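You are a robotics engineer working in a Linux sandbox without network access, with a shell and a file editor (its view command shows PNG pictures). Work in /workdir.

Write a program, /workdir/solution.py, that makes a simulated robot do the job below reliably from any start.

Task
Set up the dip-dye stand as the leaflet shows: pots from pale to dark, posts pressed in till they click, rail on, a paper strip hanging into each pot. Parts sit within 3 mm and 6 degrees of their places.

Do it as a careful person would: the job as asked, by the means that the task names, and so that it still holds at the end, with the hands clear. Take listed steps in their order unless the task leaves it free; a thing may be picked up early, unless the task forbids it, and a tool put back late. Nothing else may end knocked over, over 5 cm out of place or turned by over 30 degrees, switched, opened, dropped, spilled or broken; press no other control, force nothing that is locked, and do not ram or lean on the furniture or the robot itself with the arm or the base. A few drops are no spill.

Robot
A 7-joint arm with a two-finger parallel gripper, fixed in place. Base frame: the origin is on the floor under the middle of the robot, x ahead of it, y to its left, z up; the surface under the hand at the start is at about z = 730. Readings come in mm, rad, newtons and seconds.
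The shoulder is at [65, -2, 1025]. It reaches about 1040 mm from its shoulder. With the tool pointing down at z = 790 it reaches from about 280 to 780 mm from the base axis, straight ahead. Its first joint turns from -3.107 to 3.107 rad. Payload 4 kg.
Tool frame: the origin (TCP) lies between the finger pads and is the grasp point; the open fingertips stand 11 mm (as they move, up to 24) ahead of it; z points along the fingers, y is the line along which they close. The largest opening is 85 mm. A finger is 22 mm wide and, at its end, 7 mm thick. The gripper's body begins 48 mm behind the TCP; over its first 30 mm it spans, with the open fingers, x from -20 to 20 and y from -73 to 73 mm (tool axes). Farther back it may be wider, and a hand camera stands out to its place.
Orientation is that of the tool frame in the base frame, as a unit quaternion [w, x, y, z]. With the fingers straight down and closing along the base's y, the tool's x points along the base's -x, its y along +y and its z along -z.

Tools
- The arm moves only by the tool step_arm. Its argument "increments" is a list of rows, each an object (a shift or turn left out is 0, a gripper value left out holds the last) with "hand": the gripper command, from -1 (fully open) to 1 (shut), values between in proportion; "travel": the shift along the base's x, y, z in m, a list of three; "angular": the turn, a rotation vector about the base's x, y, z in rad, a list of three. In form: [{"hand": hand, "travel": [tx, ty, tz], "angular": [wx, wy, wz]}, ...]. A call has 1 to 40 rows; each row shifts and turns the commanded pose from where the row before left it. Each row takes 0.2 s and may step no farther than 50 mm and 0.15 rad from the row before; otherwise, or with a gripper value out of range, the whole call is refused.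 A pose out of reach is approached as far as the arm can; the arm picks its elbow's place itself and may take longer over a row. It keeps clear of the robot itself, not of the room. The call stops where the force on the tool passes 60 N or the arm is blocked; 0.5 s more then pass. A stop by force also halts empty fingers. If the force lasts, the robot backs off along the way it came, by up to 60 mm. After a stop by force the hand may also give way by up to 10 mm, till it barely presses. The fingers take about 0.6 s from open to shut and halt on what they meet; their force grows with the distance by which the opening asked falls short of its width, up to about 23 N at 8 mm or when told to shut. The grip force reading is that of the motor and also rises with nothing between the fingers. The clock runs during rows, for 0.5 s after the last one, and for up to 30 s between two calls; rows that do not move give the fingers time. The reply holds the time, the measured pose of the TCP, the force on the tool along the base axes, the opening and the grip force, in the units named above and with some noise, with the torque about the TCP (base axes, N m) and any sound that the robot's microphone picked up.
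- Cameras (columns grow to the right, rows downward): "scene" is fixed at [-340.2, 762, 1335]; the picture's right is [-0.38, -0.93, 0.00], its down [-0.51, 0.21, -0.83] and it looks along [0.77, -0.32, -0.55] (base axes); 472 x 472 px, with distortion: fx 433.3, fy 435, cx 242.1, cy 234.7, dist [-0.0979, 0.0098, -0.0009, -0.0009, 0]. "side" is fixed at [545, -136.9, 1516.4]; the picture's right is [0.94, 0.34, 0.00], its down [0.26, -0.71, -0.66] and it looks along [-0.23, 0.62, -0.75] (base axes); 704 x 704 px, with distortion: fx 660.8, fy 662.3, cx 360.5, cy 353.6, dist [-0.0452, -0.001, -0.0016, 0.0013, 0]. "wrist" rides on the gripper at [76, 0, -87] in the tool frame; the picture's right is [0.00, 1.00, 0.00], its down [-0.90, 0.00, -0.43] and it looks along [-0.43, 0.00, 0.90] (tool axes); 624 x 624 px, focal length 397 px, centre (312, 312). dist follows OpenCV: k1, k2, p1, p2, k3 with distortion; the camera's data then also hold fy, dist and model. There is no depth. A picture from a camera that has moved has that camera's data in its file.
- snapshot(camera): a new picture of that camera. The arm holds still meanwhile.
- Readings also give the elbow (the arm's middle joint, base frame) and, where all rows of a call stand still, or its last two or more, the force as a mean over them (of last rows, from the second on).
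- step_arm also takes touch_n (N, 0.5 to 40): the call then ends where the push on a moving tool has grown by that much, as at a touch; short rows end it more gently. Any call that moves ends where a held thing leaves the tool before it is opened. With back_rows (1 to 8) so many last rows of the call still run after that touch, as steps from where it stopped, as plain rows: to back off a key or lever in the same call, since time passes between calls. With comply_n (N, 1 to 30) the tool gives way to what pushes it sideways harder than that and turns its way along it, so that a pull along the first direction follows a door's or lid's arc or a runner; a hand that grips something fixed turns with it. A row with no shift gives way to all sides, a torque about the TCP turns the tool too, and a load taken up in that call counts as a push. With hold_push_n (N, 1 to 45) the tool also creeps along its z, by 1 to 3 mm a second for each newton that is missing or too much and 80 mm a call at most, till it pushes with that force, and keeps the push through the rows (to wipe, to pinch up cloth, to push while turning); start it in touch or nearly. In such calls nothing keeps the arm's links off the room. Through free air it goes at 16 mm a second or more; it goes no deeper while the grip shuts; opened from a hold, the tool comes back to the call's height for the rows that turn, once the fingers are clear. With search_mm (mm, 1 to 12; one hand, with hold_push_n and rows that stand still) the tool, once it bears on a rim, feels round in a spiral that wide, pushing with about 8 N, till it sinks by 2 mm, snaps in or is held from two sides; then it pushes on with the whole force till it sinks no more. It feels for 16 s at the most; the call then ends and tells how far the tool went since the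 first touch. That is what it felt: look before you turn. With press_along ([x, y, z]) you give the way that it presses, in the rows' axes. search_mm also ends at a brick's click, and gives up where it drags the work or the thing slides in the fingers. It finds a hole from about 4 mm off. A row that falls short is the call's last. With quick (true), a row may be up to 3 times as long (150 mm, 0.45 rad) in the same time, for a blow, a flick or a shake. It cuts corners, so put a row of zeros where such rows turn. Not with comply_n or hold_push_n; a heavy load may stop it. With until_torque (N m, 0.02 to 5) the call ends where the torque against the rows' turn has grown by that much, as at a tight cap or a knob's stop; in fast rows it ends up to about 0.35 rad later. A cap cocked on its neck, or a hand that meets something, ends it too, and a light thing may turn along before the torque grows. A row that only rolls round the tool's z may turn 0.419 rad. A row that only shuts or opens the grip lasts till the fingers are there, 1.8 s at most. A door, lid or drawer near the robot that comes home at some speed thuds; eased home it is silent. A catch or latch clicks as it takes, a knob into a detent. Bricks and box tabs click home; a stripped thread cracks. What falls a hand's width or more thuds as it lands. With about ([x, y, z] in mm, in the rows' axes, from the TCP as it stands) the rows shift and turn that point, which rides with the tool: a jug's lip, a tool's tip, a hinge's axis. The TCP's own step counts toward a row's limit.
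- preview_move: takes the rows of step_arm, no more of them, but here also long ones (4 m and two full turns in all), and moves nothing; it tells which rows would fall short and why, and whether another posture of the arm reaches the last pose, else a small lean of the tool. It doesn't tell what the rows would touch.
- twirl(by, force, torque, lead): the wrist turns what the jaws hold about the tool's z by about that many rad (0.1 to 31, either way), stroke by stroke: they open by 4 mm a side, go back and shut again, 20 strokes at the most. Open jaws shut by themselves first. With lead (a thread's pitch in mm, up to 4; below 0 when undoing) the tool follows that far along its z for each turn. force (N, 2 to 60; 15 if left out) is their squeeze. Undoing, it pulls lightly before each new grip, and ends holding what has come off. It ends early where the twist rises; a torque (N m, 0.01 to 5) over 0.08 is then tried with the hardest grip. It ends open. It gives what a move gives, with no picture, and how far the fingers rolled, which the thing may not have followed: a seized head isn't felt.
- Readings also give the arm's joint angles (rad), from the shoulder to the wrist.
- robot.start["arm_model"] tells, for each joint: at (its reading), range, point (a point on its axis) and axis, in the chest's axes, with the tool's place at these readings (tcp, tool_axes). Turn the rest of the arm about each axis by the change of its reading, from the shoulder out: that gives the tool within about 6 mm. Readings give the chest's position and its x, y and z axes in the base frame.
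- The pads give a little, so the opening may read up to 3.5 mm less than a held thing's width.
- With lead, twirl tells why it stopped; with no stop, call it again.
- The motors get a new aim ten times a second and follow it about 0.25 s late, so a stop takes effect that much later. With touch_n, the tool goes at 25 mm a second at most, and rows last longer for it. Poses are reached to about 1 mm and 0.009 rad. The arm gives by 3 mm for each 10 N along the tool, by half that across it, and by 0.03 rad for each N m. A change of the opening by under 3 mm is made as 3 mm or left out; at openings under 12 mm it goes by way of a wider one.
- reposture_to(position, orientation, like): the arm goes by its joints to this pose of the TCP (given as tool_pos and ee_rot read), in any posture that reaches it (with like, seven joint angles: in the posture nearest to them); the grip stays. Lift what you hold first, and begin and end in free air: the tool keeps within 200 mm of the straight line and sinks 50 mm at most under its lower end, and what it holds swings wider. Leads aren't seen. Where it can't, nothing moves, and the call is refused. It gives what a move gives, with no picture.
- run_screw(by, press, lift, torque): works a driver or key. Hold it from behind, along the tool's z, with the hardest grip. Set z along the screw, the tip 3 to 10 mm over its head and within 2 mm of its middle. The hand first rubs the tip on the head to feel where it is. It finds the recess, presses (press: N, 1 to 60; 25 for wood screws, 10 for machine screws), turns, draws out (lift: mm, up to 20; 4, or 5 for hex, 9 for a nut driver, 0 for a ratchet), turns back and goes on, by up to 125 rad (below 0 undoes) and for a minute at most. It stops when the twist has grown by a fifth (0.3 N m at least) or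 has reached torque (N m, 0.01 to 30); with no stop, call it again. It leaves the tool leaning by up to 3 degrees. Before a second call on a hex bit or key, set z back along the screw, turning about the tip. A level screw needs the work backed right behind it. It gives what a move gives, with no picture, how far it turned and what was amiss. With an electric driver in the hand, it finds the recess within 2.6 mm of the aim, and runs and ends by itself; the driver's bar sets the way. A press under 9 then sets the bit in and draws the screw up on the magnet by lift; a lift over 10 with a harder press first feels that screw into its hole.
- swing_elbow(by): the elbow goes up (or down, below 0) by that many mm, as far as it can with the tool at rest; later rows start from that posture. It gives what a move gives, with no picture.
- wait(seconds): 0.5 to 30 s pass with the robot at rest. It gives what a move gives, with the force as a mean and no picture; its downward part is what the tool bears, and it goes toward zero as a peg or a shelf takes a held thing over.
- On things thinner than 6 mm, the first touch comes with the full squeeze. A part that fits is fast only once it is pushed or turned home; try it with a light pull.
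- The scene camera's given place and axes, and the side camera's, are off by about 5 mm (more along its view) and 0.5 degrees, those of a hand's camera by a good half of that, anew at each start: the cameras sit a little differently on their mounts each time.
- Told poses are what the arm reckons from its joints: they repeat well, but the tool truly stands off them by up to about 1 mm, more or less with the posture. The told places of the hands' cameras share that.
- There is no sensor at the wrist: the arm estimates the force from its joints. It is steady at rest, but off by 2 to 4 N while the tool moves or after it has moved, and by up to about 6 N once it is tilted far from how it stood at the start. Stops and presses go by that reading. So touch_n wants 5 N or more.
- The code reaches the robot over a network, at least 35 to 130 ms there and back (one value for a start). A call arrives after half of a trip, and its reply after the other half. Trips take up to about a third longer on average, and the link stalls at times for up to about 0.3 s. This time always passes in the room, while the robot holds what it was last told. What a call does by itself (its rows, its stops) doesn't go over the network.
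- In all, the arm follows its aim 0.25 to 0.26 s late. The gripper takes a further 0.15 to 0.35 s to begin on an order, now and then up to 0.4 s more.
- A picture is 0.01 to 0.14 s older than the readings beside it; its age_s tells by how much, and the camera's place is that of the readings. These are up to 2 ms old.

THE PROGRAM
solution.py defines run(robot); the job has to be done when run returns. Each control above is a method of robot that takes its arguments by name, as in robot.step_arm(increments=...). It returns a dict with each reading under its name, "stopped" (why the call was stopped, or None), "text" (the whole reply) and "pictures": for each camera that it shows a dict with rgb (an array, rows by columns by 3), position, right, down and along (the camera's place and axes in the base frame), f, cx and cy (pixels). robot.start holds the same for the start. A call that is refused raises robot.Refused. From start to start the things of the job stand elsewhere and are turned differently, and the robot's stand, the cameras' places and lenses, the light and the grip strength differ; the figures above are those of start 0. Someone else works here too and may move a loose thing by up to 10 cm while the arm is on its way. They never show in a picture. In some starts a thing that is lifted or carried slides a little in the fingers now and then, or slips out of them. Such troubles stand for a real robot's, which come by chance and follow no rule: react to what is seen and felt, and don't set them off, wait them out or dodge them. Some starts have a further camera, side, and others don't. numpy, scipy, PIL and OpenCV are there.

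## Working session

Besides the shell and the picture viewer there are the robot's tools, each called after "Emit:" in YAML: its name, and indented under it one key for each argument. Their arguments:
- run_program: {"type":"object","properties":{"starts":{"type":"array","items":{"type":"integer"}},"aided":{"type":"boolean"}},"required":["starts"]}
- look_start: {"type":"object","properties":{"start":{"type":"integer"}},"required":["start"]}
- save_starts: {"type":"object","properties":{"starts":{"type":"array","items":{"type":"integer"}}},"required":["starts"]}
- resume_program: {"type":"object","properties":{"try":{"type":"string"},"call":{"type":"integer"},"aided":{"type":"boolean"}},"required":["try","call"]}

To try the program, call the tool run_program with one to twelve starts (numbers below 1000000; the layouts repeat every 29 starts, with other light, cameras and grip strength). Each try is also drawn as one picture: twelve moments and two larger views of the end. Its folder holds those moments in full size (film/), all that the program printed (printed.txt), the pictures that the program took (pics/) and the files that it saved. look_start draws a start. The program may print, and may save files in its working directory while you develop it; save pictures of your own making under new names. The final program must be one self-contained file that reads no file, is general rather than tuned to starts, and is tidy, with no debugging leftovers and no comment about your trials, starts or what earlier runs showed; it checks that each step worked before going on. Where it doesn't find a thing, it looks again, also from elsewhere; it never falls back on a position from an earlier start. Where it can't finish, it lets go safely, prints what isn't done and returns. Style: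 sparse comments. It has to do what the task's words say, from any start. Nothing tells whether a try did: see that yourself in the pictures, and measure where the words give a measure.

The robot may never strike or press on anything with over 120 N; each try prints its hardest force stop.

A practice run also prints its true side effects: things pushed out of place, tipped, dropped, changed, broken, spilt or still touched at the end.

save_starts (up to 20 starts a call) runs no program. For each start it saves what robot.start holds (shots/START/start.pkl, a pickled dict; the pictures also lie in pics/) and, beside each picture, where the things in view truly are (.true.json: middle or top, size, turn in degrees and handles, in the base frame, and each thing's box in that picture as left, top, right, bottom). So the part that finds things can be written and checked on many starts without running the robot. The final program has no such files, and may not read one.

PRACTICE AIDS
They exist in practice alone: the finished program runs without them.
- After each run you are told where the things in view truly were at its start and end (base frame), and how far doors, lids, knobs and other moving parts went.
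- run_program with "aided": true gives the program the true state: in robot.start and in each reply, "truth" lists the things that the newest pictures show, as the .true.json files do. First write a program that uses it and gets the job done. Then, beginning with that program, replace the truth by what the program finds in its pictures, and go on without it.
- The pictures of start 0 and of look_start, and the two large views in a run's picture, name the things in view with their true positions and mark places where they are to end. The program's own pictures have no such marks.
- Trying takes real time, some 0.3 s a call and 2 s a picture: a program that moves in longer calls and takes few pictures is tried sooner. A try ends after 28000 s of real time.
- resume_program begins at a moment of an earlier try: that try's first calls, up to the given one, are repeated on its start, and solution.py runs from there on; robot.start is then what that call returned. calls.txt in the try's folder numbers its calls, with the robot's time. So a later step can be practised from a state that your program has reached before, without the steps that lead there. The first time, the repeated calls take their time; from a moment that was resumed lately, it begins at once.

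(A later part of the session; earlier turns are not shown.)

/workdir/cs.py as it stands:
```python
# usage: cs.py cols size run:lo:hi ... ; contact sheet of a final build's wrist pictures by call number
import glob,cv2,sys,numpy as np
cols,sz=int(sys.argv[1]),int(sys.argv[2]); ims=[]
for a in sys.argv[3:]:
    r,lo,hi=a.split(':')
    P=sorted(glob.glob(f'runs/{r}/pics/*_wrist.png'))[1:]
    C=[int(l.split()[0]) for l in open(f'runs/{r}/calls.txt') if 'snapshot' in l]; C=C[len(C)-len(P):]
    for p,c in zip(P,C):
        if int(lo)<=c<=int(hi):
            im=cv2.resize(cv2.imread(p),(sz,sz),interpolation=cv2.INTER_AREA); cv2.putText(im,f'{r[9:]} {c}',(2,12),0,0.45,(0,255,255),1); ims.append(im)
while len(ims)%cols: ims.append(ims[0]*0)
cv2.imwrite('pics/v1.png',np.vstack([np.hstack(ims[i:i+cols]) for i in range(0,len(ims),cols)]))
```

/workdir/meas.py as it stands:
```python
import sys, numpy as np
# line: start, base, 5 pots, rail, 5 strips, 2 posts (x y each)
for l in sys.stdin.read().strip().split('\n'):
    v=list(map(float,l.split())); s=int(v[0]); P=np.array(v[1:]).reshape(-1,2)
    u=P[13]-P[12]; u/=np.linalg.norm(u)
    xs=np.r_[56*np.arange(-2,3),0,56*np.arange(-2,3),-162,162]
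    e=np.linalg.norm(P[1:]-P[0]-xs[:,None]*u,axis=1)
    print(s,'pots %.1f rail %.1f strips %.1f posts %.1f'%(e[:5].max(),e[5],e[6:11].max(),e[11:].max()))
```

View /workdir/pics/v1.png

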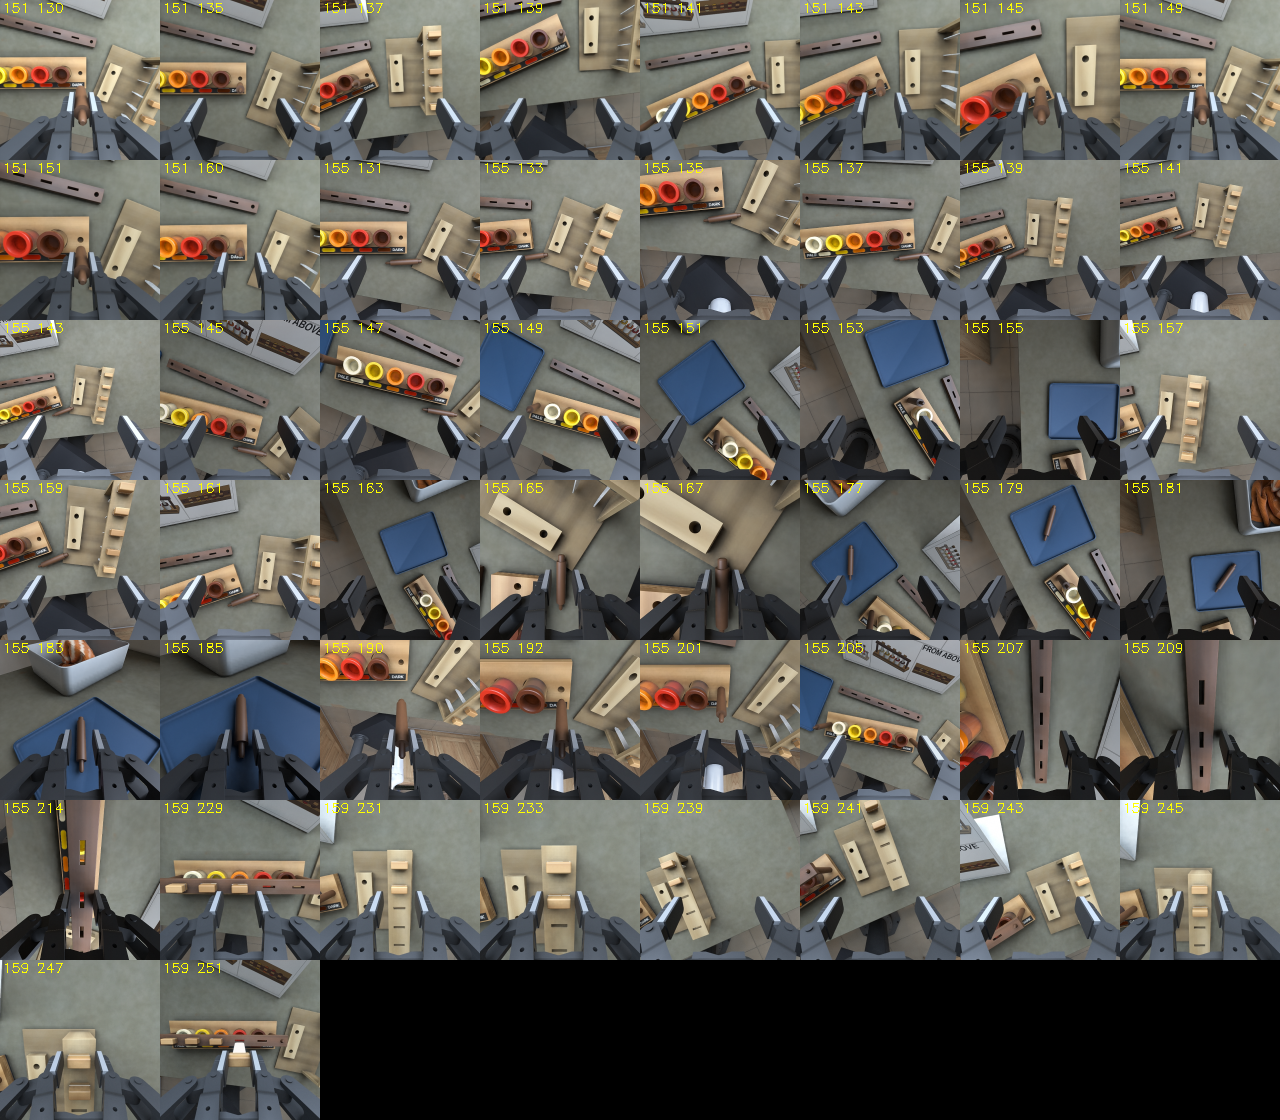

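Emit:
run_program:
  starts: [160,161,162,163,164,165,166,167,168,169,170,171]

```text
start 160: the program ran to its end; ended at 404 s after 256 calls; force stops 0; side effects: none; picture: runs/035_start160/film.png
truly, at the start (base frame, mm): dip stand base middle [230.0, 483.0, 743.0], turned -40.0 degrees; cream dye pot middle [96.0, 706.0, 762.0], turned -49.0 degrees; yellow dye pot middle [-69.0, 682.0, 762.0], turned -49.0 degrees; orange dye pot middle [-10.0, 614.0, 762.0], turned -49.0 degrees; red dye pot middle [36.0, 774.0, 762.0], turned -49.0 degrees; brown dye pot middle [13.0, 694.0, 762.0], turned -49.0 degrees; slotted rail middle [327.0, 537.0, 736.0], turned -47.0 degrees; paper strip middle [417.0, 167.0, 796.0], turned -52.0 degrees; paper strip middle [450.0, 193.0, 796.0], turned -52.0 degrees; paper strip middle [483.0, 219.0, 796.0], turned -52.0 degrees; paper strip middle [516.0, 245.0, 796.0], turned -52.0 degrees; paper strip middle [549.0, 271.0, 796.0], turned -52.0 degrees; rail post middle [398.0, 270.0, 799.0], turned -52.0 degrees; rail post middle [453.0, 313.0, 799.0], turned -52.0 degrees; strip holder middle [456.0, 254.0, 780.0], turned -52.0 degrees; dip stand leaflet middle [440.0, 699.0, 863.0], turned -51.0 degrees
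truly, at the end (base frame, mm): dip stand base middle [230.0, 483.0, 743.0], turned -40.0 degrees; cream dye pot middle [144.0, 555.0, 774.0], turned 4.0 degrees; yellow dye pot middle [187.0, 519.0, 774.0], turned -9.0 degrees; orange dye pot middle [230.0, 482.0, 774.0], turned -5.0 degrees; red dye pot middle [272.0, 446.0, 774.0], turned -1.0 degrees; brown dye pot middle [316.0, 410.0, 774.0], turned -3.0 degrees; slotted rail middle [230.0, 483.0, 847.0], turned -40.0 degrees; paper strip middle [144.0, 554.0, 819.0], turned -40.0 degrees; paper strip middle [188.0, 520.0, 819.0], turned -40.0 degrees; paper strip middle [230.0, 484.0, 819.0], turned -40.0 degrees; paper strip middle [273.0, 448.0, 819.0], turned -40.0 degrees; paper strip middle [316.0, 411.0, 819.0], turned -40.0 degrees; rail post middle [106.0, 587.0, 802.0], turned -41.0 degrees; rail post middle [354.0, 378.0, 802.0], turned -38.0 degrees; dip stand leaflet middle [440.0, 699.0, 863.0], turned -51.0 degrees; dye tray middle [13.0, 694.0, 736.0], turned -49.0 degrees
The stand is set up.

start 161: the program ran to its end; ended at 399 s after 257 calls; force stops 0; side effects: none; picture: runs/035_start161/film.png
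truly, at the start (base frame, mm): dip stand base middle [331.0, 407.0, 743.0], turned -33.0 degrees; cream dye pot middle [190.0, 685.0, 762.0], turned -44.0 degrees; yellow dye pot middle [28.0, 648.0, 762.0], turned -44.0 degrees; orange dye pot middle [92.0, 585.0, 762.0], turned -44.0 degrees; red dye pot middle [126.0, 748.0, 762.0], turned -44.0 degrees; brown dye pot middle [109.0, 666.0, 762.0], turned -44.0 degrees; slotted rail middle [434.0, 504.0, 736.0], turned -42.0 degrees; paper strip middle [548.0, 131.0, 796.0], turned -47.0 degrees; paper strip middle [579.0, 159.0, 796.0], turned -47.0 degrees; paper strip middle [610.0, 188.0, 796.0], turned -47.0 degrees; paper strip middle [641.0, 216.0, 796.0], turned -47.0 degrees; paper strip middle [671.0, 245.0, 796.0], turned -47.0 degrees; rail post middle [521.0, 232.0, 799.0], turned -47.0 degrees; rail post middle [572.0, 280.0, 799.0], turned -47.0 degrees
truly, at the end (base frame, mm): dip stand base middle [331.0, 407.0, 743.0], turned -33.0 degrees; cream dye pot middle [237.0, 467.0, 774.0], turned 33.0 degrees; yellow dye pot middle [285.0, 437.0, 774.0], turned 11.0 degrees; orange dye pot middle [332.0, 407.0, 774.0], turned 15.0 degrees; red dye pot middle [379.0, 377.0, 774.0], turned 17.0 degrees; brown dye pot middle [426.0, 346.0, 774.0], turned 17.0 degrees; slotted rail middle [332.0, 407.0, 847.0], turned -33.0 degrees; paper strip middle [236.0, 468.0, 819.0], turned -33.0 degrees; paper strip middle [284.0, 437.0, 819.0], turned -33.0 degrees; paper strip middle [331.0, 407.0, 819.0], turned -33.0 degrees; paper strip middle [378.0, 377.0, 819.0], turned -33.0 degrees; paper strip middle [425.0, 346.0, 819.0], turned -33.0 degrees; rail post middle [195.0, 494.0, 802.0], turned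 -17.0 degrees; rail post middle [468.0, 319.0, 802.0], turned -22.0 degrees; dip stand leaflet middle [543.0, 628.0, 863.0], turned -41.0 degrees; strip holder middle [580.0, 219.0, 780.0], turned -47.0 degrees
The stand is set up.

start 162: the program ran to its end; ended at 427 s after 255 calls; force stops 0; side effects: none; picture: runs/035_start162/film.png
truly, at the start (base frame, mm): dip stand base middle [406.0, 416.0, 743.0], turned -38.0 degrees; cream dye pot middle [267.0, 669.0, 762.0], turned -39.0 degrees; yellow dye pot middle [109.0, 618.0, 762.0], turned -39.0 degrees; orange dye pot middle [178.0, 561.0, 762.0], turned -39.0 degrees; red dye pot middle [197.0, 726.0, 762.0], turned -39.0 degrees; brown dye pot middle [188.0, 643.0, 762.0], turned -39.0 degrees; slotted rail middle [487.0, 492.0, 736.0], turned -43.0 degrees; paper strip middle [609.0, 135.0, 796.0], turned -45.0 degrees; paper strip middle [639.0, 165.0, 796.0], turned -45.0 degrees; paper strip middle [668.0, 194.0, 796.0], turned -45.0 degrees; paper strip middle [698.0, 224.0, 796.0], turned -45.0 degrees; paper strip middle [728.0, 254.0, 796.0], turned -45.0 degrees; rail post middle [578.0, 235.0, 799.0], turned -45.0 degrees; rail post middle [627.0, 285.0, 799.0], turned -45.0 degrees; dye tray middle [188.0, 643.0, 736.0], turned -39.0 degrees
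truly, at the end (base frame, mm): dip stand base middle [406.0, 416.0, 743.0], turned -38.0 degrees; cream dye pot middle [318.0, 485.0, 774.0], turned 37.0 degrees; yellow dye pot middle [362.0, 450.0, 774.0], turned 15.0 degrees; orange dye pot middle [406.0, 416.0, 774.0], turned 25.0 degrees; red dye pot middle [451.0, 382.0, 774.0], turned 24.0 degrees; brown dye pot middle [495.0, 348.0, 774.0], turned 24.0 degrees; slotted rail middle [407.0, 416.0, 847.0], turned -37.0 degrees; paper strip middle [318.0, 485.0, 819.0], turned -38.0 degrees; paper strip middle [363.0, 450.0, 819.0], turned -38.0 degrees; paper strip middle [406.0, 417.0, 819.0], turned -38.0 degrees; paper strip middle [451.0, 382.0, 819.0], turned -38.0 degrees; paper strip middle [495.0, 348.0, 819.0], turned -38.0 degrees; rail post middle [278.0, 515.0, 802.0], turned -18.0 degrees; rail post middle [535.0, 318.0, 802.0], turned -19.0 degrees; dip stand leaflet middle [628.0, 635.0, 863.0], turned -42.0 degrees; strip holder middle [637.0, 226.0, 780.0], turned -45.0 degrees
The stand is set up.

start 163: the program ran to its end; ended at 396 s after 245 calls; force stops 0; side effects: none; picture: runs/035_start163/film.png
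truly, at the start (base frame, mm): dip stand base middle [371.0, 434.0, 743.0], turned -34.0 degrees; cream dye pot middle [233.0, 721.0, 762.0], turned -39.0 degrees; yellow dye pot middle [75.0, 668.0, 762.0], turned -39.0 degrees; orange dye pot middle [146.0, 612.0, 762.0], turned -39.0 degrees; red dye pot middle [163.0, 778.0, 762.0], turned -39.0 degrees; brown dye pot middle [154.0, 695.0, 762.0], turned -39.0 degrees; slotted rail middle [448.0, 551.0, 736.0], turned -37.0 degrees; paper strip middle [584.0, 163.0, 796.0], turned -47.0 degrees; paper strip middle [615.0, 192.0, 796.0], turned -47.0 degrees; paper strip middle [645.0, 221.0, 796.0], turned -47.0 degrees; paper strip middle [676.0, 249.0, 796.0], turned -47.0 degrees; paper strip middle [707.0, 278.0, 796.0], turned -47.0 degrees; rail post middle [556.0, 264.0, 799.0], turned -47.0 degrees; rail post middle [607.0, 312.0, 799.0], turned -47.0 degrees; strip holder middle [614.0, 253.0, 780.0], turned -47.0 degrees
truly, at the end (base frame, mm): dip stand base middle [371.0, 434.0, 743.0], turned -34.0 degrees; cream dye pot middle [279.0, 497.0, 774.0], turned 31.0 degrees; yellow dye pot middle [325.0, 466.0, 774.0], turned 18.0 degrees; orange dye pot middle [371.0, 434.0, 774.0], turned 25.0 degrees; red dye pot middle [417.0, 403.0, 774.0], turned 24.0 degrees; brown dye pot middle [464.0, 370.0, 774.0], turned 25.0 degrees; slotted rail middle [371.0, 434.0, 847.0], turned -35.0 degrees; paper strip middle [279.0, 498.0, 819.0], turned -34.0 degrees; paper strip middle [325.0, 466.0, 819.0], turned -35.0 degrees; paper strip middle [370.0, 434.0, 819.0], turned -34.0 degrees; paper strip middle [416.0, 402.0, 819.0], turned -35.0 degrees; paper strip middle [462.0, 370.0, 819.0], turned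 -34.0 degrees; rail post middle [238.0, 525.0, 802.0], turned -19.0 degrees; rail post middle [505.0, 342.0, 802.0], turned -21.0 degrees; strip holder middle [613.0, 255.0, 780.0], turned -47.0 degrees; dip stand leaflet middle [569.0, 703.0, 863.0], turned -39.0 degrees
The stand is set up.

start 164: the program ran to its end; ended at 402 s after 251 calls; force stops 0; side effects: none; picture: runs/035_start164/film.png
truly, at the start (base frame, mm): dip stand base middle [300.0, 382.0, 743.0], turned -47.0 degrees; cream dye pot middle [156.0, 656.0, 762.0], turned -37.0 degrees; yellow dye pot middle [0.0, 598.0, 762.0], turned -37.0 degrees; orange dye pot middle [73.0, 544.0, 762.0], turned -37.0 degrees; red dye pot middle [84.0, 710.0, 762.0], turned -37.0 degrees; brown dye pot middle [78.0, 627.0, 762.0], turned -37.0 degrees; slotted rail middle [374.0, 459.0, 736.0], turned -40.0 degrees; paper strip middle [521.0, 86.0, 796.0], turned -39.0 degrees; paper strip middle [547.0, 119.0, 796.0], turned -39.0 degrees; paper strip middle [574.0, 151.0, 796.0], turned -39.0 degrees; paper strip middle [600.0, 184.0, 796.0], turned -39.0 degrees; paper strip middle [627.0, 216.0, 796.0], turned -39.0 degrees; rail post middle [480.0, 183.0, 799.0], turned -39.0 degrees; rail post middle [524.0, 237.0, 799.0], turned -39.0 degrees; dye tray middle [78.0, 627.0, 736.0], turned -37.0 degrees; dip stand leaflet middle [535.0, 618.0, 863.0], turned -64.0 degrees
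truly, at the end (base frame, mm): dip stand base middle [300.0, 382.0, 743.0], turned -47.0 degrees; cream dye pot middle [223.0, 464.0, 774.0], turned 16.0 degrees; yellow dye pot middle [262.0, 423.0, 774.0], turned -1.0 degrees; orange dye pot middle [299.0, 382.0, 774.0], turned 7.0 degrees; red dye pot middle [338.0, 341.0, 774.0], turned 7.0 degrees; brown dye pot middle [377.0, 300.0, 774.0], turned 7.0 degrees; slotted rail middle [299.0, 383.0, 847.0], turned -47.0 degrees; paper strip middle [222.0, 465.0, 819.0], turned -48.0 degrees; paper strip middle [262.0, 424.0, 819.0], turned -49.0 degrees; paper strip middle [299.0, 383.0, 819.0], turned -47.0 degrees; paper strip middle [337.0, 341.0, 819.0], turned -47.0 degrees; paper strip middle [376.0, 300.0, 819.0], turned -47.0 degrees; rail post middle [189.0, 501.0, 802.0], turned -14.0 degrees; rail post middle [410.0, 264.0, 802.0], turned -23.0 degrees; dip stand leaflet middle [535.0, 618.0, 863.0], turned -64.0 degrees; strip holder middle [538.0, 180.0, 780.0], turned -39.0 degrees
The stand is set up.

start 165: the program ran to its end; ended at 379 s after 241 calls; force stops 0; side effects: none; picture: runs/035_start165/film.png
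truly, at the start (base frame, mm): dip stand base middle [241.0, 502.0, 743.0], turned -43.0 degrees; cream dye pot middle [127.0, 750.0, 762.0], turned -47.0 degrees; yellow dye pot middle [-37.0, 720.0, 762.0], turned -47.0 degrees; orange dye pot middle [25.0, 654.0, 762.0], turned -47.0 degrees; red dye pot middle [66.0, 816.0, 762.0], turned -47.0 degrees; brown dye pot middle [45.0, 735.0, 762.0], turned -47.0 degrees; slotted rail middle [351.0, 569.0, 736.0], turned -34.0 degrees; paper strip middle [465.0, 204.0, 796.0], turned -46.0 degrees; paper strip middle [496.0, 233.0, 796.0], turned -46.0 degrees; paper strip middle [526.0, 262.0, 796.0], turned -46.0 degrees; paper strip middle [557.0, 291.0, 796.0], turned -46.0 degrees; paper strip middle [587.0, 320.0, 796.0], turned -46.0 degrees; rail post middle [437.0, 305.0, 799.0], turned -46.0 degrees; rail post middle [487.0, 353.0, 799.0], turned -46.0 degrees; strip holder middle [495.0, 294.0, 780.0], turned -46.0 degrees; dip stand leaflet middle [493.0, 694.0, 863.0], turned -51.0 degrees
truly, at the end (base frame, mm): dip stand base middle [241.0, 502.0, 743.0], turned -43.0 degrees; cream dye pot middle [160.0, 579.0, 774.0], turned 5.0 degrees; yellow dye pot middle [200.0, 541.0, 774.0], turned -8.0 degrees; orange dye pot middle [241.0, 502.0, 774.0], turned -3.0 degrees; red dye pot middle [281.0, 464.0, 774.0], turned 1.0 degrees; brown dye pot middle [322.0, 426.0, 774.0], turned 0.0 degrees; slotted rail middle [240.0, 503.0, 847.0], turned -44.0 degrees; paper strip middle [159.0, 580.0, 819.0], turned -43.0 degrees; paper strip middle [199.0, 542.0, 819.0], turned -44.0 degrees; paper strip middle [240.0, 504.0, 819.0], turned -43.0 degrees; paper strip middle [280.0, 464.0, 819.0], turned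 -43.0 degrees; paper strip middle [321.0, 426.0, 819.0], turned -43.0 degrees; rail post middle [123.0, 614.0, 802.0], turned -38.0 degrees; rail post middle [358.0, 391.0, 802.0], turned -39.0 degrees; dip stand leaflet middle [493.0, 694.0, 863.0], turned -51.0 degrees; dye tray middle [45.0, 735.0, 736.0], turned -47.0 degrees
The stand is set up.

start 166: the program ran to its end; ended at 414 s after 251 calls; force stops 0; side effects: none; picture: runs/035_start166/film.png
truly, at the start (base frame, mm): dip stand base middle [410.0, 413.0, 743.0], turned -37.0 degrees; cream dye pot middle [276.0, 679.0, 762.0], turned -40.0 degrees; yellow dye pot middle [117.0, 628.0, 762.0], turned -40.0 degrees; orange dye pot middle [187.0, 571.0, 762.0], turned -40.0 degrees; red dye pot middle [207.0, 736.0, 762.0], turned -40.0 degrees; brown dye pot middle [197.0, 653.0, 762.0], turned -40.0 degrees; slotted rail middle [477.0, 499.0, 736.0], turned -47.0 degrees; paper strip middle [609.0, 135.0, 796.0], turned -45.0 degrees; paper strip middle [639.0, 165.0, 796.0], turned -45.0 degrees; paper strip middle [668.0, 194.0, 796.0], turned -45.0 degrees; paper strip middle [698.0, 224.0, 796.0], turned -45.0 degrees; paper strip middle [728.0, 254.0, 796.0], turned -45.0 degrees; rail post middle [578.0, 235.0, 799.0], turned -45.0 degrees; rail post middle [627.0, 285.0, 799.0], turned -45.0 degrees; dye tray middle [197.0, 653.0, 736.0], turned -40.0 degrees
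truly, at the end (base frame, mm): dip stand base middle [410.0, 413.0, 743.0], turned -37.0 degrees; cream dye pot middle [321.0, 482.0, 774.0], turned 31.0 degrees; yellow dye pot middle [365.0, 447.0, 774.0], turned 18.0 degrees; orange dye pot middle [410.0, 413.0, 774.0], turned 26.0 degrees; red dye pot middle [455.0, 379.0, 774.0], turned 25.0 degrees; brown dye pot middle [498.0, 345.0, 774.0], turned 25.0 degrees; slotted rail middle [410.0, 413.0, 847.0], turned -38.0 degrees; paper strip middle [321.0, 482.0, 819.0], turned -38.0 degrees; paper strip middle [366.0, 448.0, 819.0], turned -38.0 degrees; paper strip middle [409.0, 414.0, 819.0], turned -38.0 degrees; paper strip middle [453.0, 380.0, 819.0], turned -38.0 degrees; paper strip middle [498.0, 345.0, 819.0], turned -37.0 degrees; rail post middle [281.0, 512.0, 802.0], turned -17.0 degrees; rail post middle [538.0, 315.0, 802.0], turned -22.0 degrees; dip stand leaflet middle [622.0, 647.0, 863.0], turned -32.0 degrees; strip holder middle [638.0, 225.0, 780.0], turned -45.0 degrees
The stand is set up.

start 167: the program ran to its end; ended at 451 s after 264 calls; force stops 0; side effects: none; picture: runs/035_start167/film.png
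truly, at the start (base frame, mm): dip stand base middle [260.0, 451.0, 743.0], turned -36.0 degrees; cream dye pot middle [135.0, 713.0, 762.0], turned -43.0 degrees; yellow dye pot middle [-26.0, 670.0, 762.0], turned -43.0 degrees; orange dye pot middle [40.0, 610.0, 762.0], turned -43.0 degrees; red dye pot middle [68.0, 774.0, 762.0], turned -43.0 degrees; brown dye pot middle [54.0, 692.0, 762.0], turned -43.0 degrees; slotted rail middle [346.0, 516.0, 736.0], turned -45.0 degrees; paper strip middle [468.0, 124.0, 796.0], turned -45.0 degrees; paper strip middle [497.0, 153.0, 796.0], turned -45.0 degrees; paper strip middle [527.0, 183.0, 796.0], turned -45.0 degrees; paper strip middle [557.0, 213.0, 796.0], turned -45.0 degrees; paper strip middle [587.0, 242.0, 796.0], turned -45.0 degrees; rail post middle [437.0, 224.0, 799.0], turned -45.0 degrees; rail post middle [486.0, 274.0, 799.0], turned -45.0 degrees; dip stand leaflet middle [470.0, 626.0, 863.0], turned -49.0 degrees; dye tray middle [54.0, 692.0, 736.0], turned -43.0 degrees
truly, at the end (base frame, mm): dip stand base middle [260.0, 451.0, 743.0], turned -36.0 degrees; cream dye pot middle [170.0, 518.0, 774.0], turned 28.0 degrees; yellow dye pot middle [215.0, 485.0, 774.0], turned 4.0 degrees; orange dye pot middle [261.0, 452.0, 774.0], turned 9.0 degrees; red dye pot middle [305.0, 419.0, 774.0], turned 10.0 degrees; brown dye pot middle [350.0, 385.0, 774.0], turned 11.0 degrees; slotted rail middle [260.0, 452.0, 847.0], turned -36.0 degrees; paper strip middle [170.0, 518.0, 819.0], turned -36.0 degrees; paper strip middle [215.0, 485.0, 819.0], turned -36.0 degrees; paper strip middle [260.0, 452.0, 819.0], turned -36.0 degrees; paper strip middle [305.0, 418.0, 819.0], turned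 -36.0 degrees; paper strip middle [351.0, 387.0, 819.0], turned -36.0 degrees; rail post middle [129.0, 547.0, 802.0], turned -22.0 degrees; rail post middle [391.0, 355.0, 802.0], turned -24.0 degrees; dip stand leaflet middle [470.0, 626.0, 863.0], turned -49.0 degrees; strip holder middle [494.0, 215.0, 780.0], turned -45.0 degrees
The stand is set up.

start 168: the program ran to its end; ended at 401 s after 259 calls; force stops 0; side effects: none; picture: runs/035_start168/film.png
truly, at the start (base frame, mm): dip stand base middle [292.0, 524.0, 743.0], turned -54.0 degrees; cream dye pot middle [167.0, 782.0, 762.0], turned -53.0 degrees; yellow dye pot middle [1.0, 770.0, 762.0], turned -53.0 degrees; orange dye pot middle [55.0, 698.0, 762.0], turned -53.0 degrees; red dye pot middle [113.0, 854.0, 762.0], turned -53.0 degrees; brown dye pot middle [84.0, 776.0, 762.0], turned -53.0 degrees; slotted rail middle [402.0, 603.0, 736.0], turned -37.0 degrees; paper strip middle [499.0, 235.0, 796.0], turned -43.0 degrees; paper strip middle [528.0, 266.0, 796.0], turned -43.0 degrees; paper strip middle [557.0, 296.0, 796.0], turned -43.0 degrees; paper strip middle [586.0, 327.0, 796.0], turned -43.0 degrees; paper strip middle [614.0, 357.0, 796.0], turned -43.0 degrees; rail post middle [465.0, 335.0, 799.0], turned -43.0 degrees; rail post middle [513.0, 385.0, 799.0], turned -43.0 degrees; strip holder middle [524.0, 327.0, 780.0], turned -43.0 degrees
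truly, at the end (base frame, mm): dip stand base middle [292.0, 524.0, 743.0], turned -54.0 degrees; cream dye pot middle [227.0, 615.0, 774.0], turned -10.0 degrees; yellow dye pot middle [259.0, 570.0, 774.0], turned -22.0 degrees; orange dye pot middle [292.0, 524.0, 774.0], turned -18.0 degrees; red dye pot middle [324.0, 479.0, 774.0], turned -14.0 degrees; brown dye pot middle [358.0, 433.0, 774.0], turned -13.0 degrees; slotted rail middle [292.0, 525.0, 847.0], turned -55.0 degrees; paper strip middle [227.0, 616.0, 819.0], turned -54.0 degrees; paper strip middle [259.0, 570.0, 819.0], turned -55.0 degrees; paper strip middle [291.0, 524.0, 819.0], turned -55.0 degrees; paper strip middle [325.0, 478.0, 819.0], turned -55.0 degrees; paper strip middle [356.0, 433.0, 819.0], turned -55.0 degrees; rail post middle [197.0, 656.0, 802.0], turned -46.0 degrees; rail post middle [387.0, 393.0, 802.0], turned -47.0 degrees; dip stand leaflet middle [509.0, 757.0, 863.0], turned -43.0 degrees; strip holder middle [524.0, 327.0, 780.0], turned -43.0 degrees
The stand is set up.

start 169: the program ran to its end; ended at 471 s after 272 calls; force stops 0; side effects: none; picture: runs/035_start169/film.png
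truly, at the start (base frame, mm): dip stand base middle [444.0, 396.0, 743.0], turned -50.0 degrees; cream dye pot middle [302.0, 659.0, 762.0], turned -47.0 degrees; yellow dye pot middle [139.0, 628.0, 762.0], turned -47.0 degrees; orange dye pot middle [200.0, 563.0, 762.0], turned -47.0 degrees; red dye pot middle [240.0, 725.0, 762.0], turned -47.0 degrees; brown dye pot middle [220.0, 644.0, 762.0], turned -47.0 degrees; slotted rail middle [515.0, 493.0, 736.0], turned -46.0 degrees; paper strip middle [628.0, 98.0, 796.0], turned -49.0 degrees; paper strip middle [659.0, 125.0, 796.0], turned -49.0 degrees; paper strip middle [691.0, 153.0, 796.0], turned -49.0 degrees; paper strip middle [723.0, 180.0, 796.0], turned -49.0 degrees; paper strip middle [754.0, 208.0, 796.0], turned -49.0 degrees; rail post middle [603.0, 200.0, 799.0], turned -49.0 degrees; rail post middle [656.0, 246.0, 799.0], turned -49.0 degrees; strip holder middle [661.0, 187.0, 780.0], turned -49.0 degrees
truly, at the end (base frame, mm): dip stand base middle [444.0, 396.0, 743.0], turned -50.0 degrees; cream dye pot middle [371.0, 482.0, 774.0], turned 14.0 degrees; yellow dye pot middle [408.0, 439.0, 774.0], turned -25.0 degrees; orange dye pot middle [444.0, 396.0, 774.0], turned 8.0 degrees; red dye pot middle [480.0, 353.0, 774.0], turned 4.0 degrees; brown dye pot middle [516.0, 310.0, 774.0], turned 8.0 degrees; slotted rail middle [444.0, 396.0, 847.0], turned -50.0 degrees; paper strip middle [372.0, 483.0, 819.0], turned -50.0 degrees; paper strip middle [408.0, 439.0, 819.0], turned -50.0 degrees; paper strip middle [443.0, 396.0, 819.0], turned -50.0 degrees; paper strip middle [479.0, 353.0, 819.0], turned -50.0 degrees; paper strip middle [515.0, 309.0, 819.0], turned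 -50.0 degrees; rail post middle [340.0, 520.0, 802.0], turned -29.0 degrees; rail post middle [548.0, 272.0, 802.0], turned -31.0 degrees; dip stand leaflet middle [640.0, 598.0, 863.0], turned -49.0 degrees; strip holder middle [661.0, 187.0, 780.0], turned -49.0 degrees
The stand is set up.

start 170: the program ran to its end; ended at 406 s after 243 calls; force stops 0; side effects: none; picture: runs/035_start170/film.png
truly, at the start (base frame, mm): dip stand base middle [429.0, 442.0, 743.0], turned -43.0 degrees; cream dye pot middle [308.0, 725.0, 762.0], turned -45.0 degrees; yellow dye pot middle [145.0, 689.0, 762.0], turned -45.0 degrees; orange dye pot middle [209.0, 626.0, 762.0], turned -45.0 degrees; red dye pot middle [244.0, 788.0, 762.0], turned -45.0 degrees; brown dye pot middle [226.0, 707.0, 762.0], turned -45.0 degrees; slotted rail middle [526.0, 530.0, 736.0], turned -48.0 degrees; paper strip middle [630.0, 175.0, 796.0], turned -51.0 degrees; paper strip middle [663.0, 201.0, 796.0], turned -51.0 degrees; paper strip middle [695.0, 227.0, 796.0], turned -51.0 degrees; paper strip middle [728.0, 254.0, 796.0], turned -51.0 degrees; paper strip middle [761.0, 280.0, 796.0], turned -51.0 degrees; rail post middle [610.0, 278.0, 799.0], turned -51.0 degrees; rail post middle [664.0, 322.0, 799.0], turned -51.0 degrees; strip holder middle [667.0, 262.0, 780.0], turned -51.0 degrees
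truly, at the end (base frame, mm): dip stand base middle [429.0, 442.0, 743.0], turned -43.0 degrees; cream dye pot middle [348.0, 518.0, 774.0], turned 21.0 degrees; yellow dye pot middle [389.0, 480.0, 774.0], turned 8.0 degrees; orange dye pot middle [429.0, 442.0, 774.0], turned 16.0 degrees; red dye pot middle [470.0, 403.0, 774.0], turned 15.0 degrees; brown dye pot middle [511.0, 366.0, 774.0], turned 15.0 degrees; slotted rail middle [429.0, 442.0, 847.0], turned -43.0 degrees; paper strip middle [346.0, 518.0, 819.0], turned -43.0 degrees; paper strip middle [387.0, 479.0, 819.0], turned -42.0 degrees; paper strip middle [429.0, 442.0, 819.0], turned -43.0 degrees; paper strip middle [469.0, 404.0, 819.0], turned -42.0 degrees; paper strip middle [511.0, 365.0, 819.0], turned -42.0 degrees; rail post middle [311.0, 552.0, 802.0], turned -31.0 degrees; rail post middle [548.0, 331.0, 802.0], turned -32.0 degrees; dip stand leaflet middle [625.0, 694.0, 863.0], turned -40.0 degrees; strip holder middle [667.0, 263.0, 780.0], turned -51.0 degrees
The stand is set up.

start 171: the program ran to its end; ended at 471 s after 266 calls; force stops 0; side effects: none; picture: runs/035_start171/film.png
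truly, at the start (base frame, mm): dip stand base middle [433.0, 390.0, 743.0], turned -44.0 degrees; cream dye pot middle [302.0, 645.0, 762.0], turned -48.0 degrees; yellow dye pot middle [138.0, 619.0, 762.0], turned -48.0 degrees; orange dye pot middle [198.0, 552.0, 762.0], turned -48.0 degrees; red dye pot middle [242.0, 712.0, 762.0], turned -48.0 degrees; brown dye pot middle [220.0, 632.0, 762.0], turned -48.0 degrees; slotted rail middle [531.0, 456.0, 736.0], turned -41.0 degrees; paper strip middle [636.0, 101.0, 796.0], turned -47.0 degrees; paper strip middle [666.0, 129.0, 796.0], turned -47.0 degrees; paper strip middle [697.0, 158.0, 796.0], turned -47.0 degrees; paper strip middle [728.0, 187.0, 796.0], turned -47.0 degrees; paper strip middle [758.0, 215.0, 796.0], turned -47.0 degrees; rail post middle [608.0, 202.0, 799.0], turned -47.0 degrees; rail post middle [659.0, 250.0, 799.0], turned -47.0 degrees; strip holder middle [666.0, 191.0, 780.0], turned -47.0 degrees
truly, at the end (base frame, mm): dip stand base middle [433.0, 390.0, 743.0], turned -44.0 degrees; cream dye pot middle [353.0, 468.0, 774.0], turned 18.0 degrees; yellow dye pot middle [393.0, 428.0, 774.0], turned 4.0 degrees; orange dye pot middle [433.0, 390.0, 774.0], turned 11.0 degrees; red dye pot middle [473.0, 350.0, 774.0], turned 10.0 degrees; brown dye pot middle [514.0, 311.0, 774.0], turned 7.0 degrees; slotted rail middle [433.0, 391.0, 847.0], turned -44.0 degrees; paper strip middle [353.0, 468.0, 819.0], turned -45.0 degrees; paper strip middle [394.0, 429.0, 819.0], turned -45.0 degrees; paper strip middle [433.0, 390.0, 819.0], turned -46.0 degrees; paper strip middle [473.0, 351.0, 819.0], turned -45.0 degrees; paper strip middle [514.0, 312.0, 819.0], turned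 -44.0 degrees; rail post middle [317.0, 503.0, 802.0], turned -21.0 degrees; rail post middle [549.0, 277.0, 802.0], turned -25.0 degrees; dip stand leaflet middle [680.0, 615.0, 863.0], turned -57.0 degrees; strip holder middle [666.0, 190.0, 780.0], turned -47.0 degrees
The stand is set up.
```

```bash
cd /workdir && cat > ends160.txt <<'E'
160 230 483 144 555 187 519 230 482 272 446 316 410 230 483 144 554 188 520 230 484 273 448 316 411 106 587 354 378
161 331 407 237 467 285 437 332 407 379 377 426 346 332 407 236 468 284 437 331 407 378 377 425 346 195 494 468 319
162 406 416 318 485 362 450 406 416 451 382 495 348 407 416 318 485 363 450 406 417 451 382 495 348 278 515 535 318
163 371 434 279 497 325 466 371 434 417 403 464 370 371 434 279 498 325 466 370 434 416 402 462 370 238 525 505 342
164 300 382 223 464 262 423 299 382 338 341 377 300 299 383 222 465 262 424 299 383 337 341 376 300 189 501 410 264
165 241 502 160 579 200 541 241 502 281 464 322 426 240 503 159 580 199 542 240 504 280 464 321 426 123 614 358 391
166 410 413 321 482 365 447 410 413 455 379 498 345 410 413 321 482 366 448 409 414 453 380 498 345 281 512 538 315
167 260 451 170 518 215 485 261 452 305 419 350 385 260 452 170 518 215 485 260 452 305 418 351 387 129 547 391 355
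168 292 524 227 615 259 570 292 524 324 479 358 433 292 525 227 616 259 570 291 524 325 478 356 433 197 656 387 393
169 444 396 371 482 408 439 444 396 480 353 516 310 444 396 372 483 408 439 443 396 479 353 515 309 340 520 548 272
170 429 442 348 518 389 480 429 442 470 403 511 366 429 442 346 518 387 479 429 442 469 404 511 365 311 552 548 331
171 433 390 353 468 393 428 433 390 473 350 514 311 433 391 353 468 394 429 433 390 473 351 514 312 317 503 549 277
E
python meas.py < ends160.txt
for d in runs/034_* runs/035_*; do echo -n "${d: -3}: "; awk '{d=$2-p; if(d>9) printf "%s(+%d) ",$1,d; p=$2}' $d/calls.txt; echo; done | grep "(" ; cmp solution.py solution_148.py && echo same
```

```text
160 pots 1.2 rail 0.0 strips 1.2 posts 0.6
161 pots 1.2 rail 1.0 strips 0.9 posts 0.8
162 pots 1.2 rail 1.0 strips 1.4 posts 0.7
163 pots 0.9 rail 0.0 strips 1.5 posts 0.9
164 pots 1.0 rail 1.4 strips 1.9 posts 0.7
165 pots 1.1 rail 1.4 strips 2.2 posts 0.7
166 pots 0.9 rail 0.0 strips 1.8 posts 0.8
167 pots 1.4 rail 1.0 strips 2.3 posts 0.4
168 pots 0.9 rail 1.0 strips 1.6 posts 0.7
169 pots 1.0 rail 0.0 strips 1.5 posts 0.2
170 pots 1.0 rail 0.0 strips 1.6 posts 0.7
171 pots 1.1 rail 1.0 strips 1.1 posts 0.1
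150: 119(+17) 
151: 142(+28) 155(+17) 
153: 117(+17) 
155: 138(+27) 150(+24) 156(+25) 162(+13) 164(+11) 182(+34) 189(+9) 191(+9) 203(+12) 
159: 69(+18) 244(+31) 
160: 139(+17) 
162: 119(+17) 
164: 112(+17) 
166: 136(+17) 
167: 245(+32) 
169: 180(+32) 
171: 112(+17) 133(+17) 159(+25) 
same
```

View /workdir/runs/035_start171/film.png

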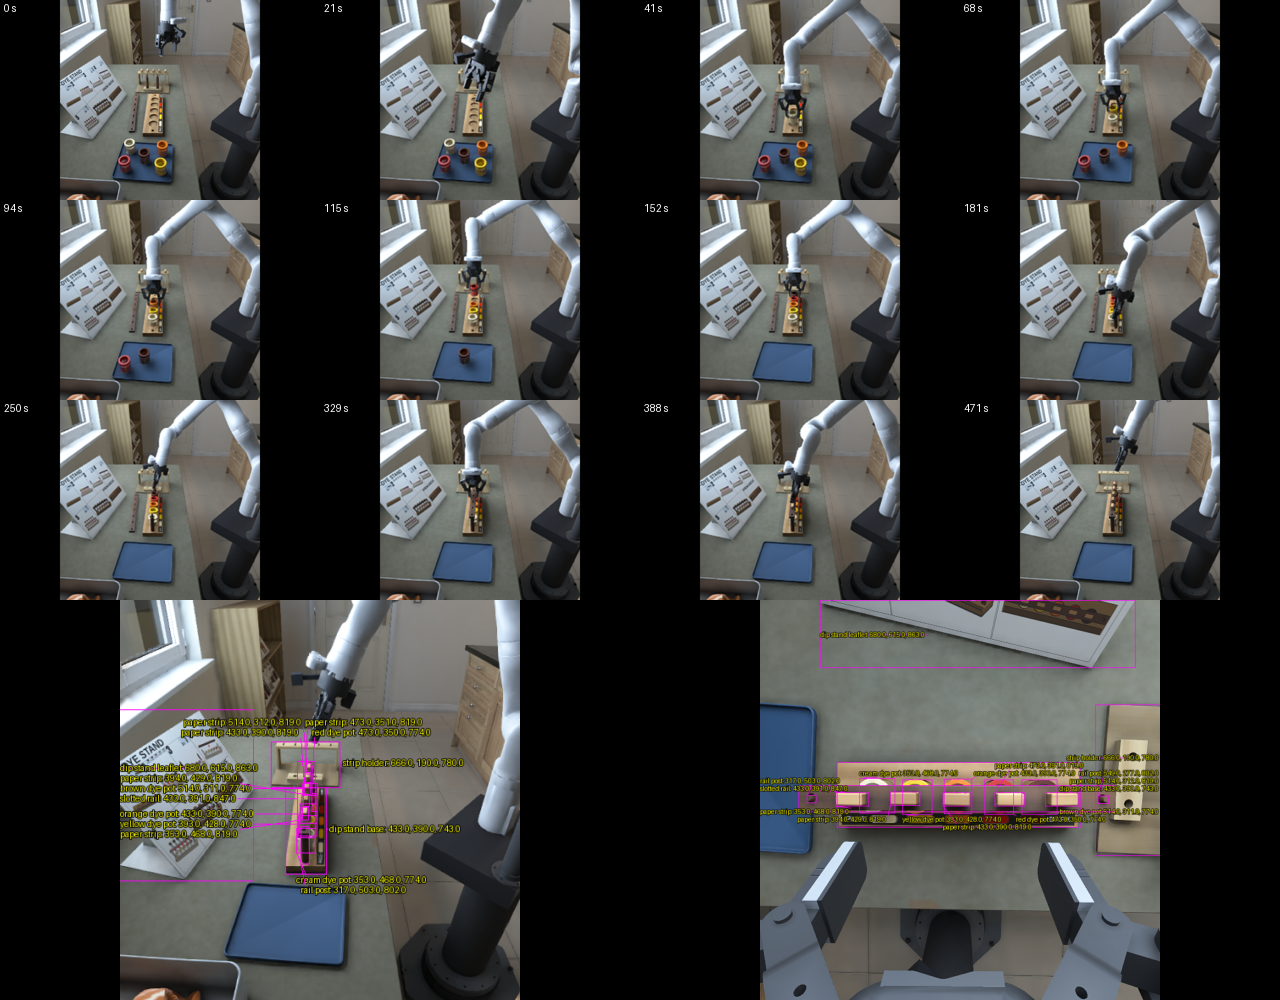

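```bash
cd /workdir && python cs.py 8 160 035_start167:230:256 035_start169:166:192 035_start171:143:172
```

```text
(no output)
```

View /workdir/pics/v1.png

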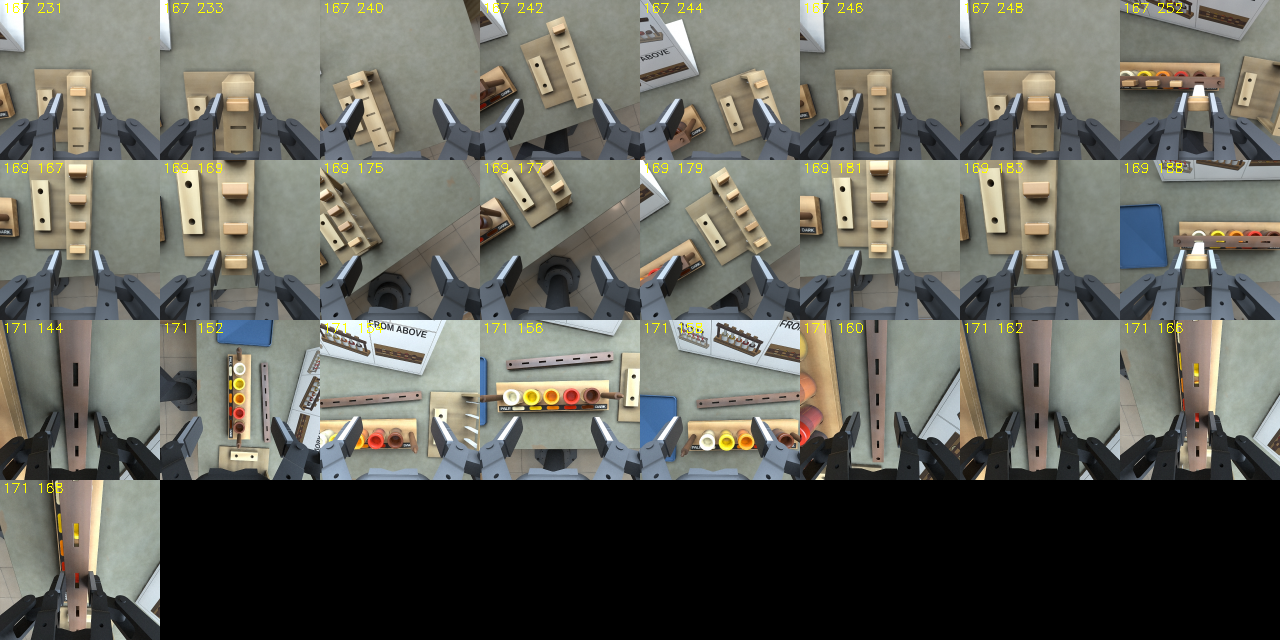

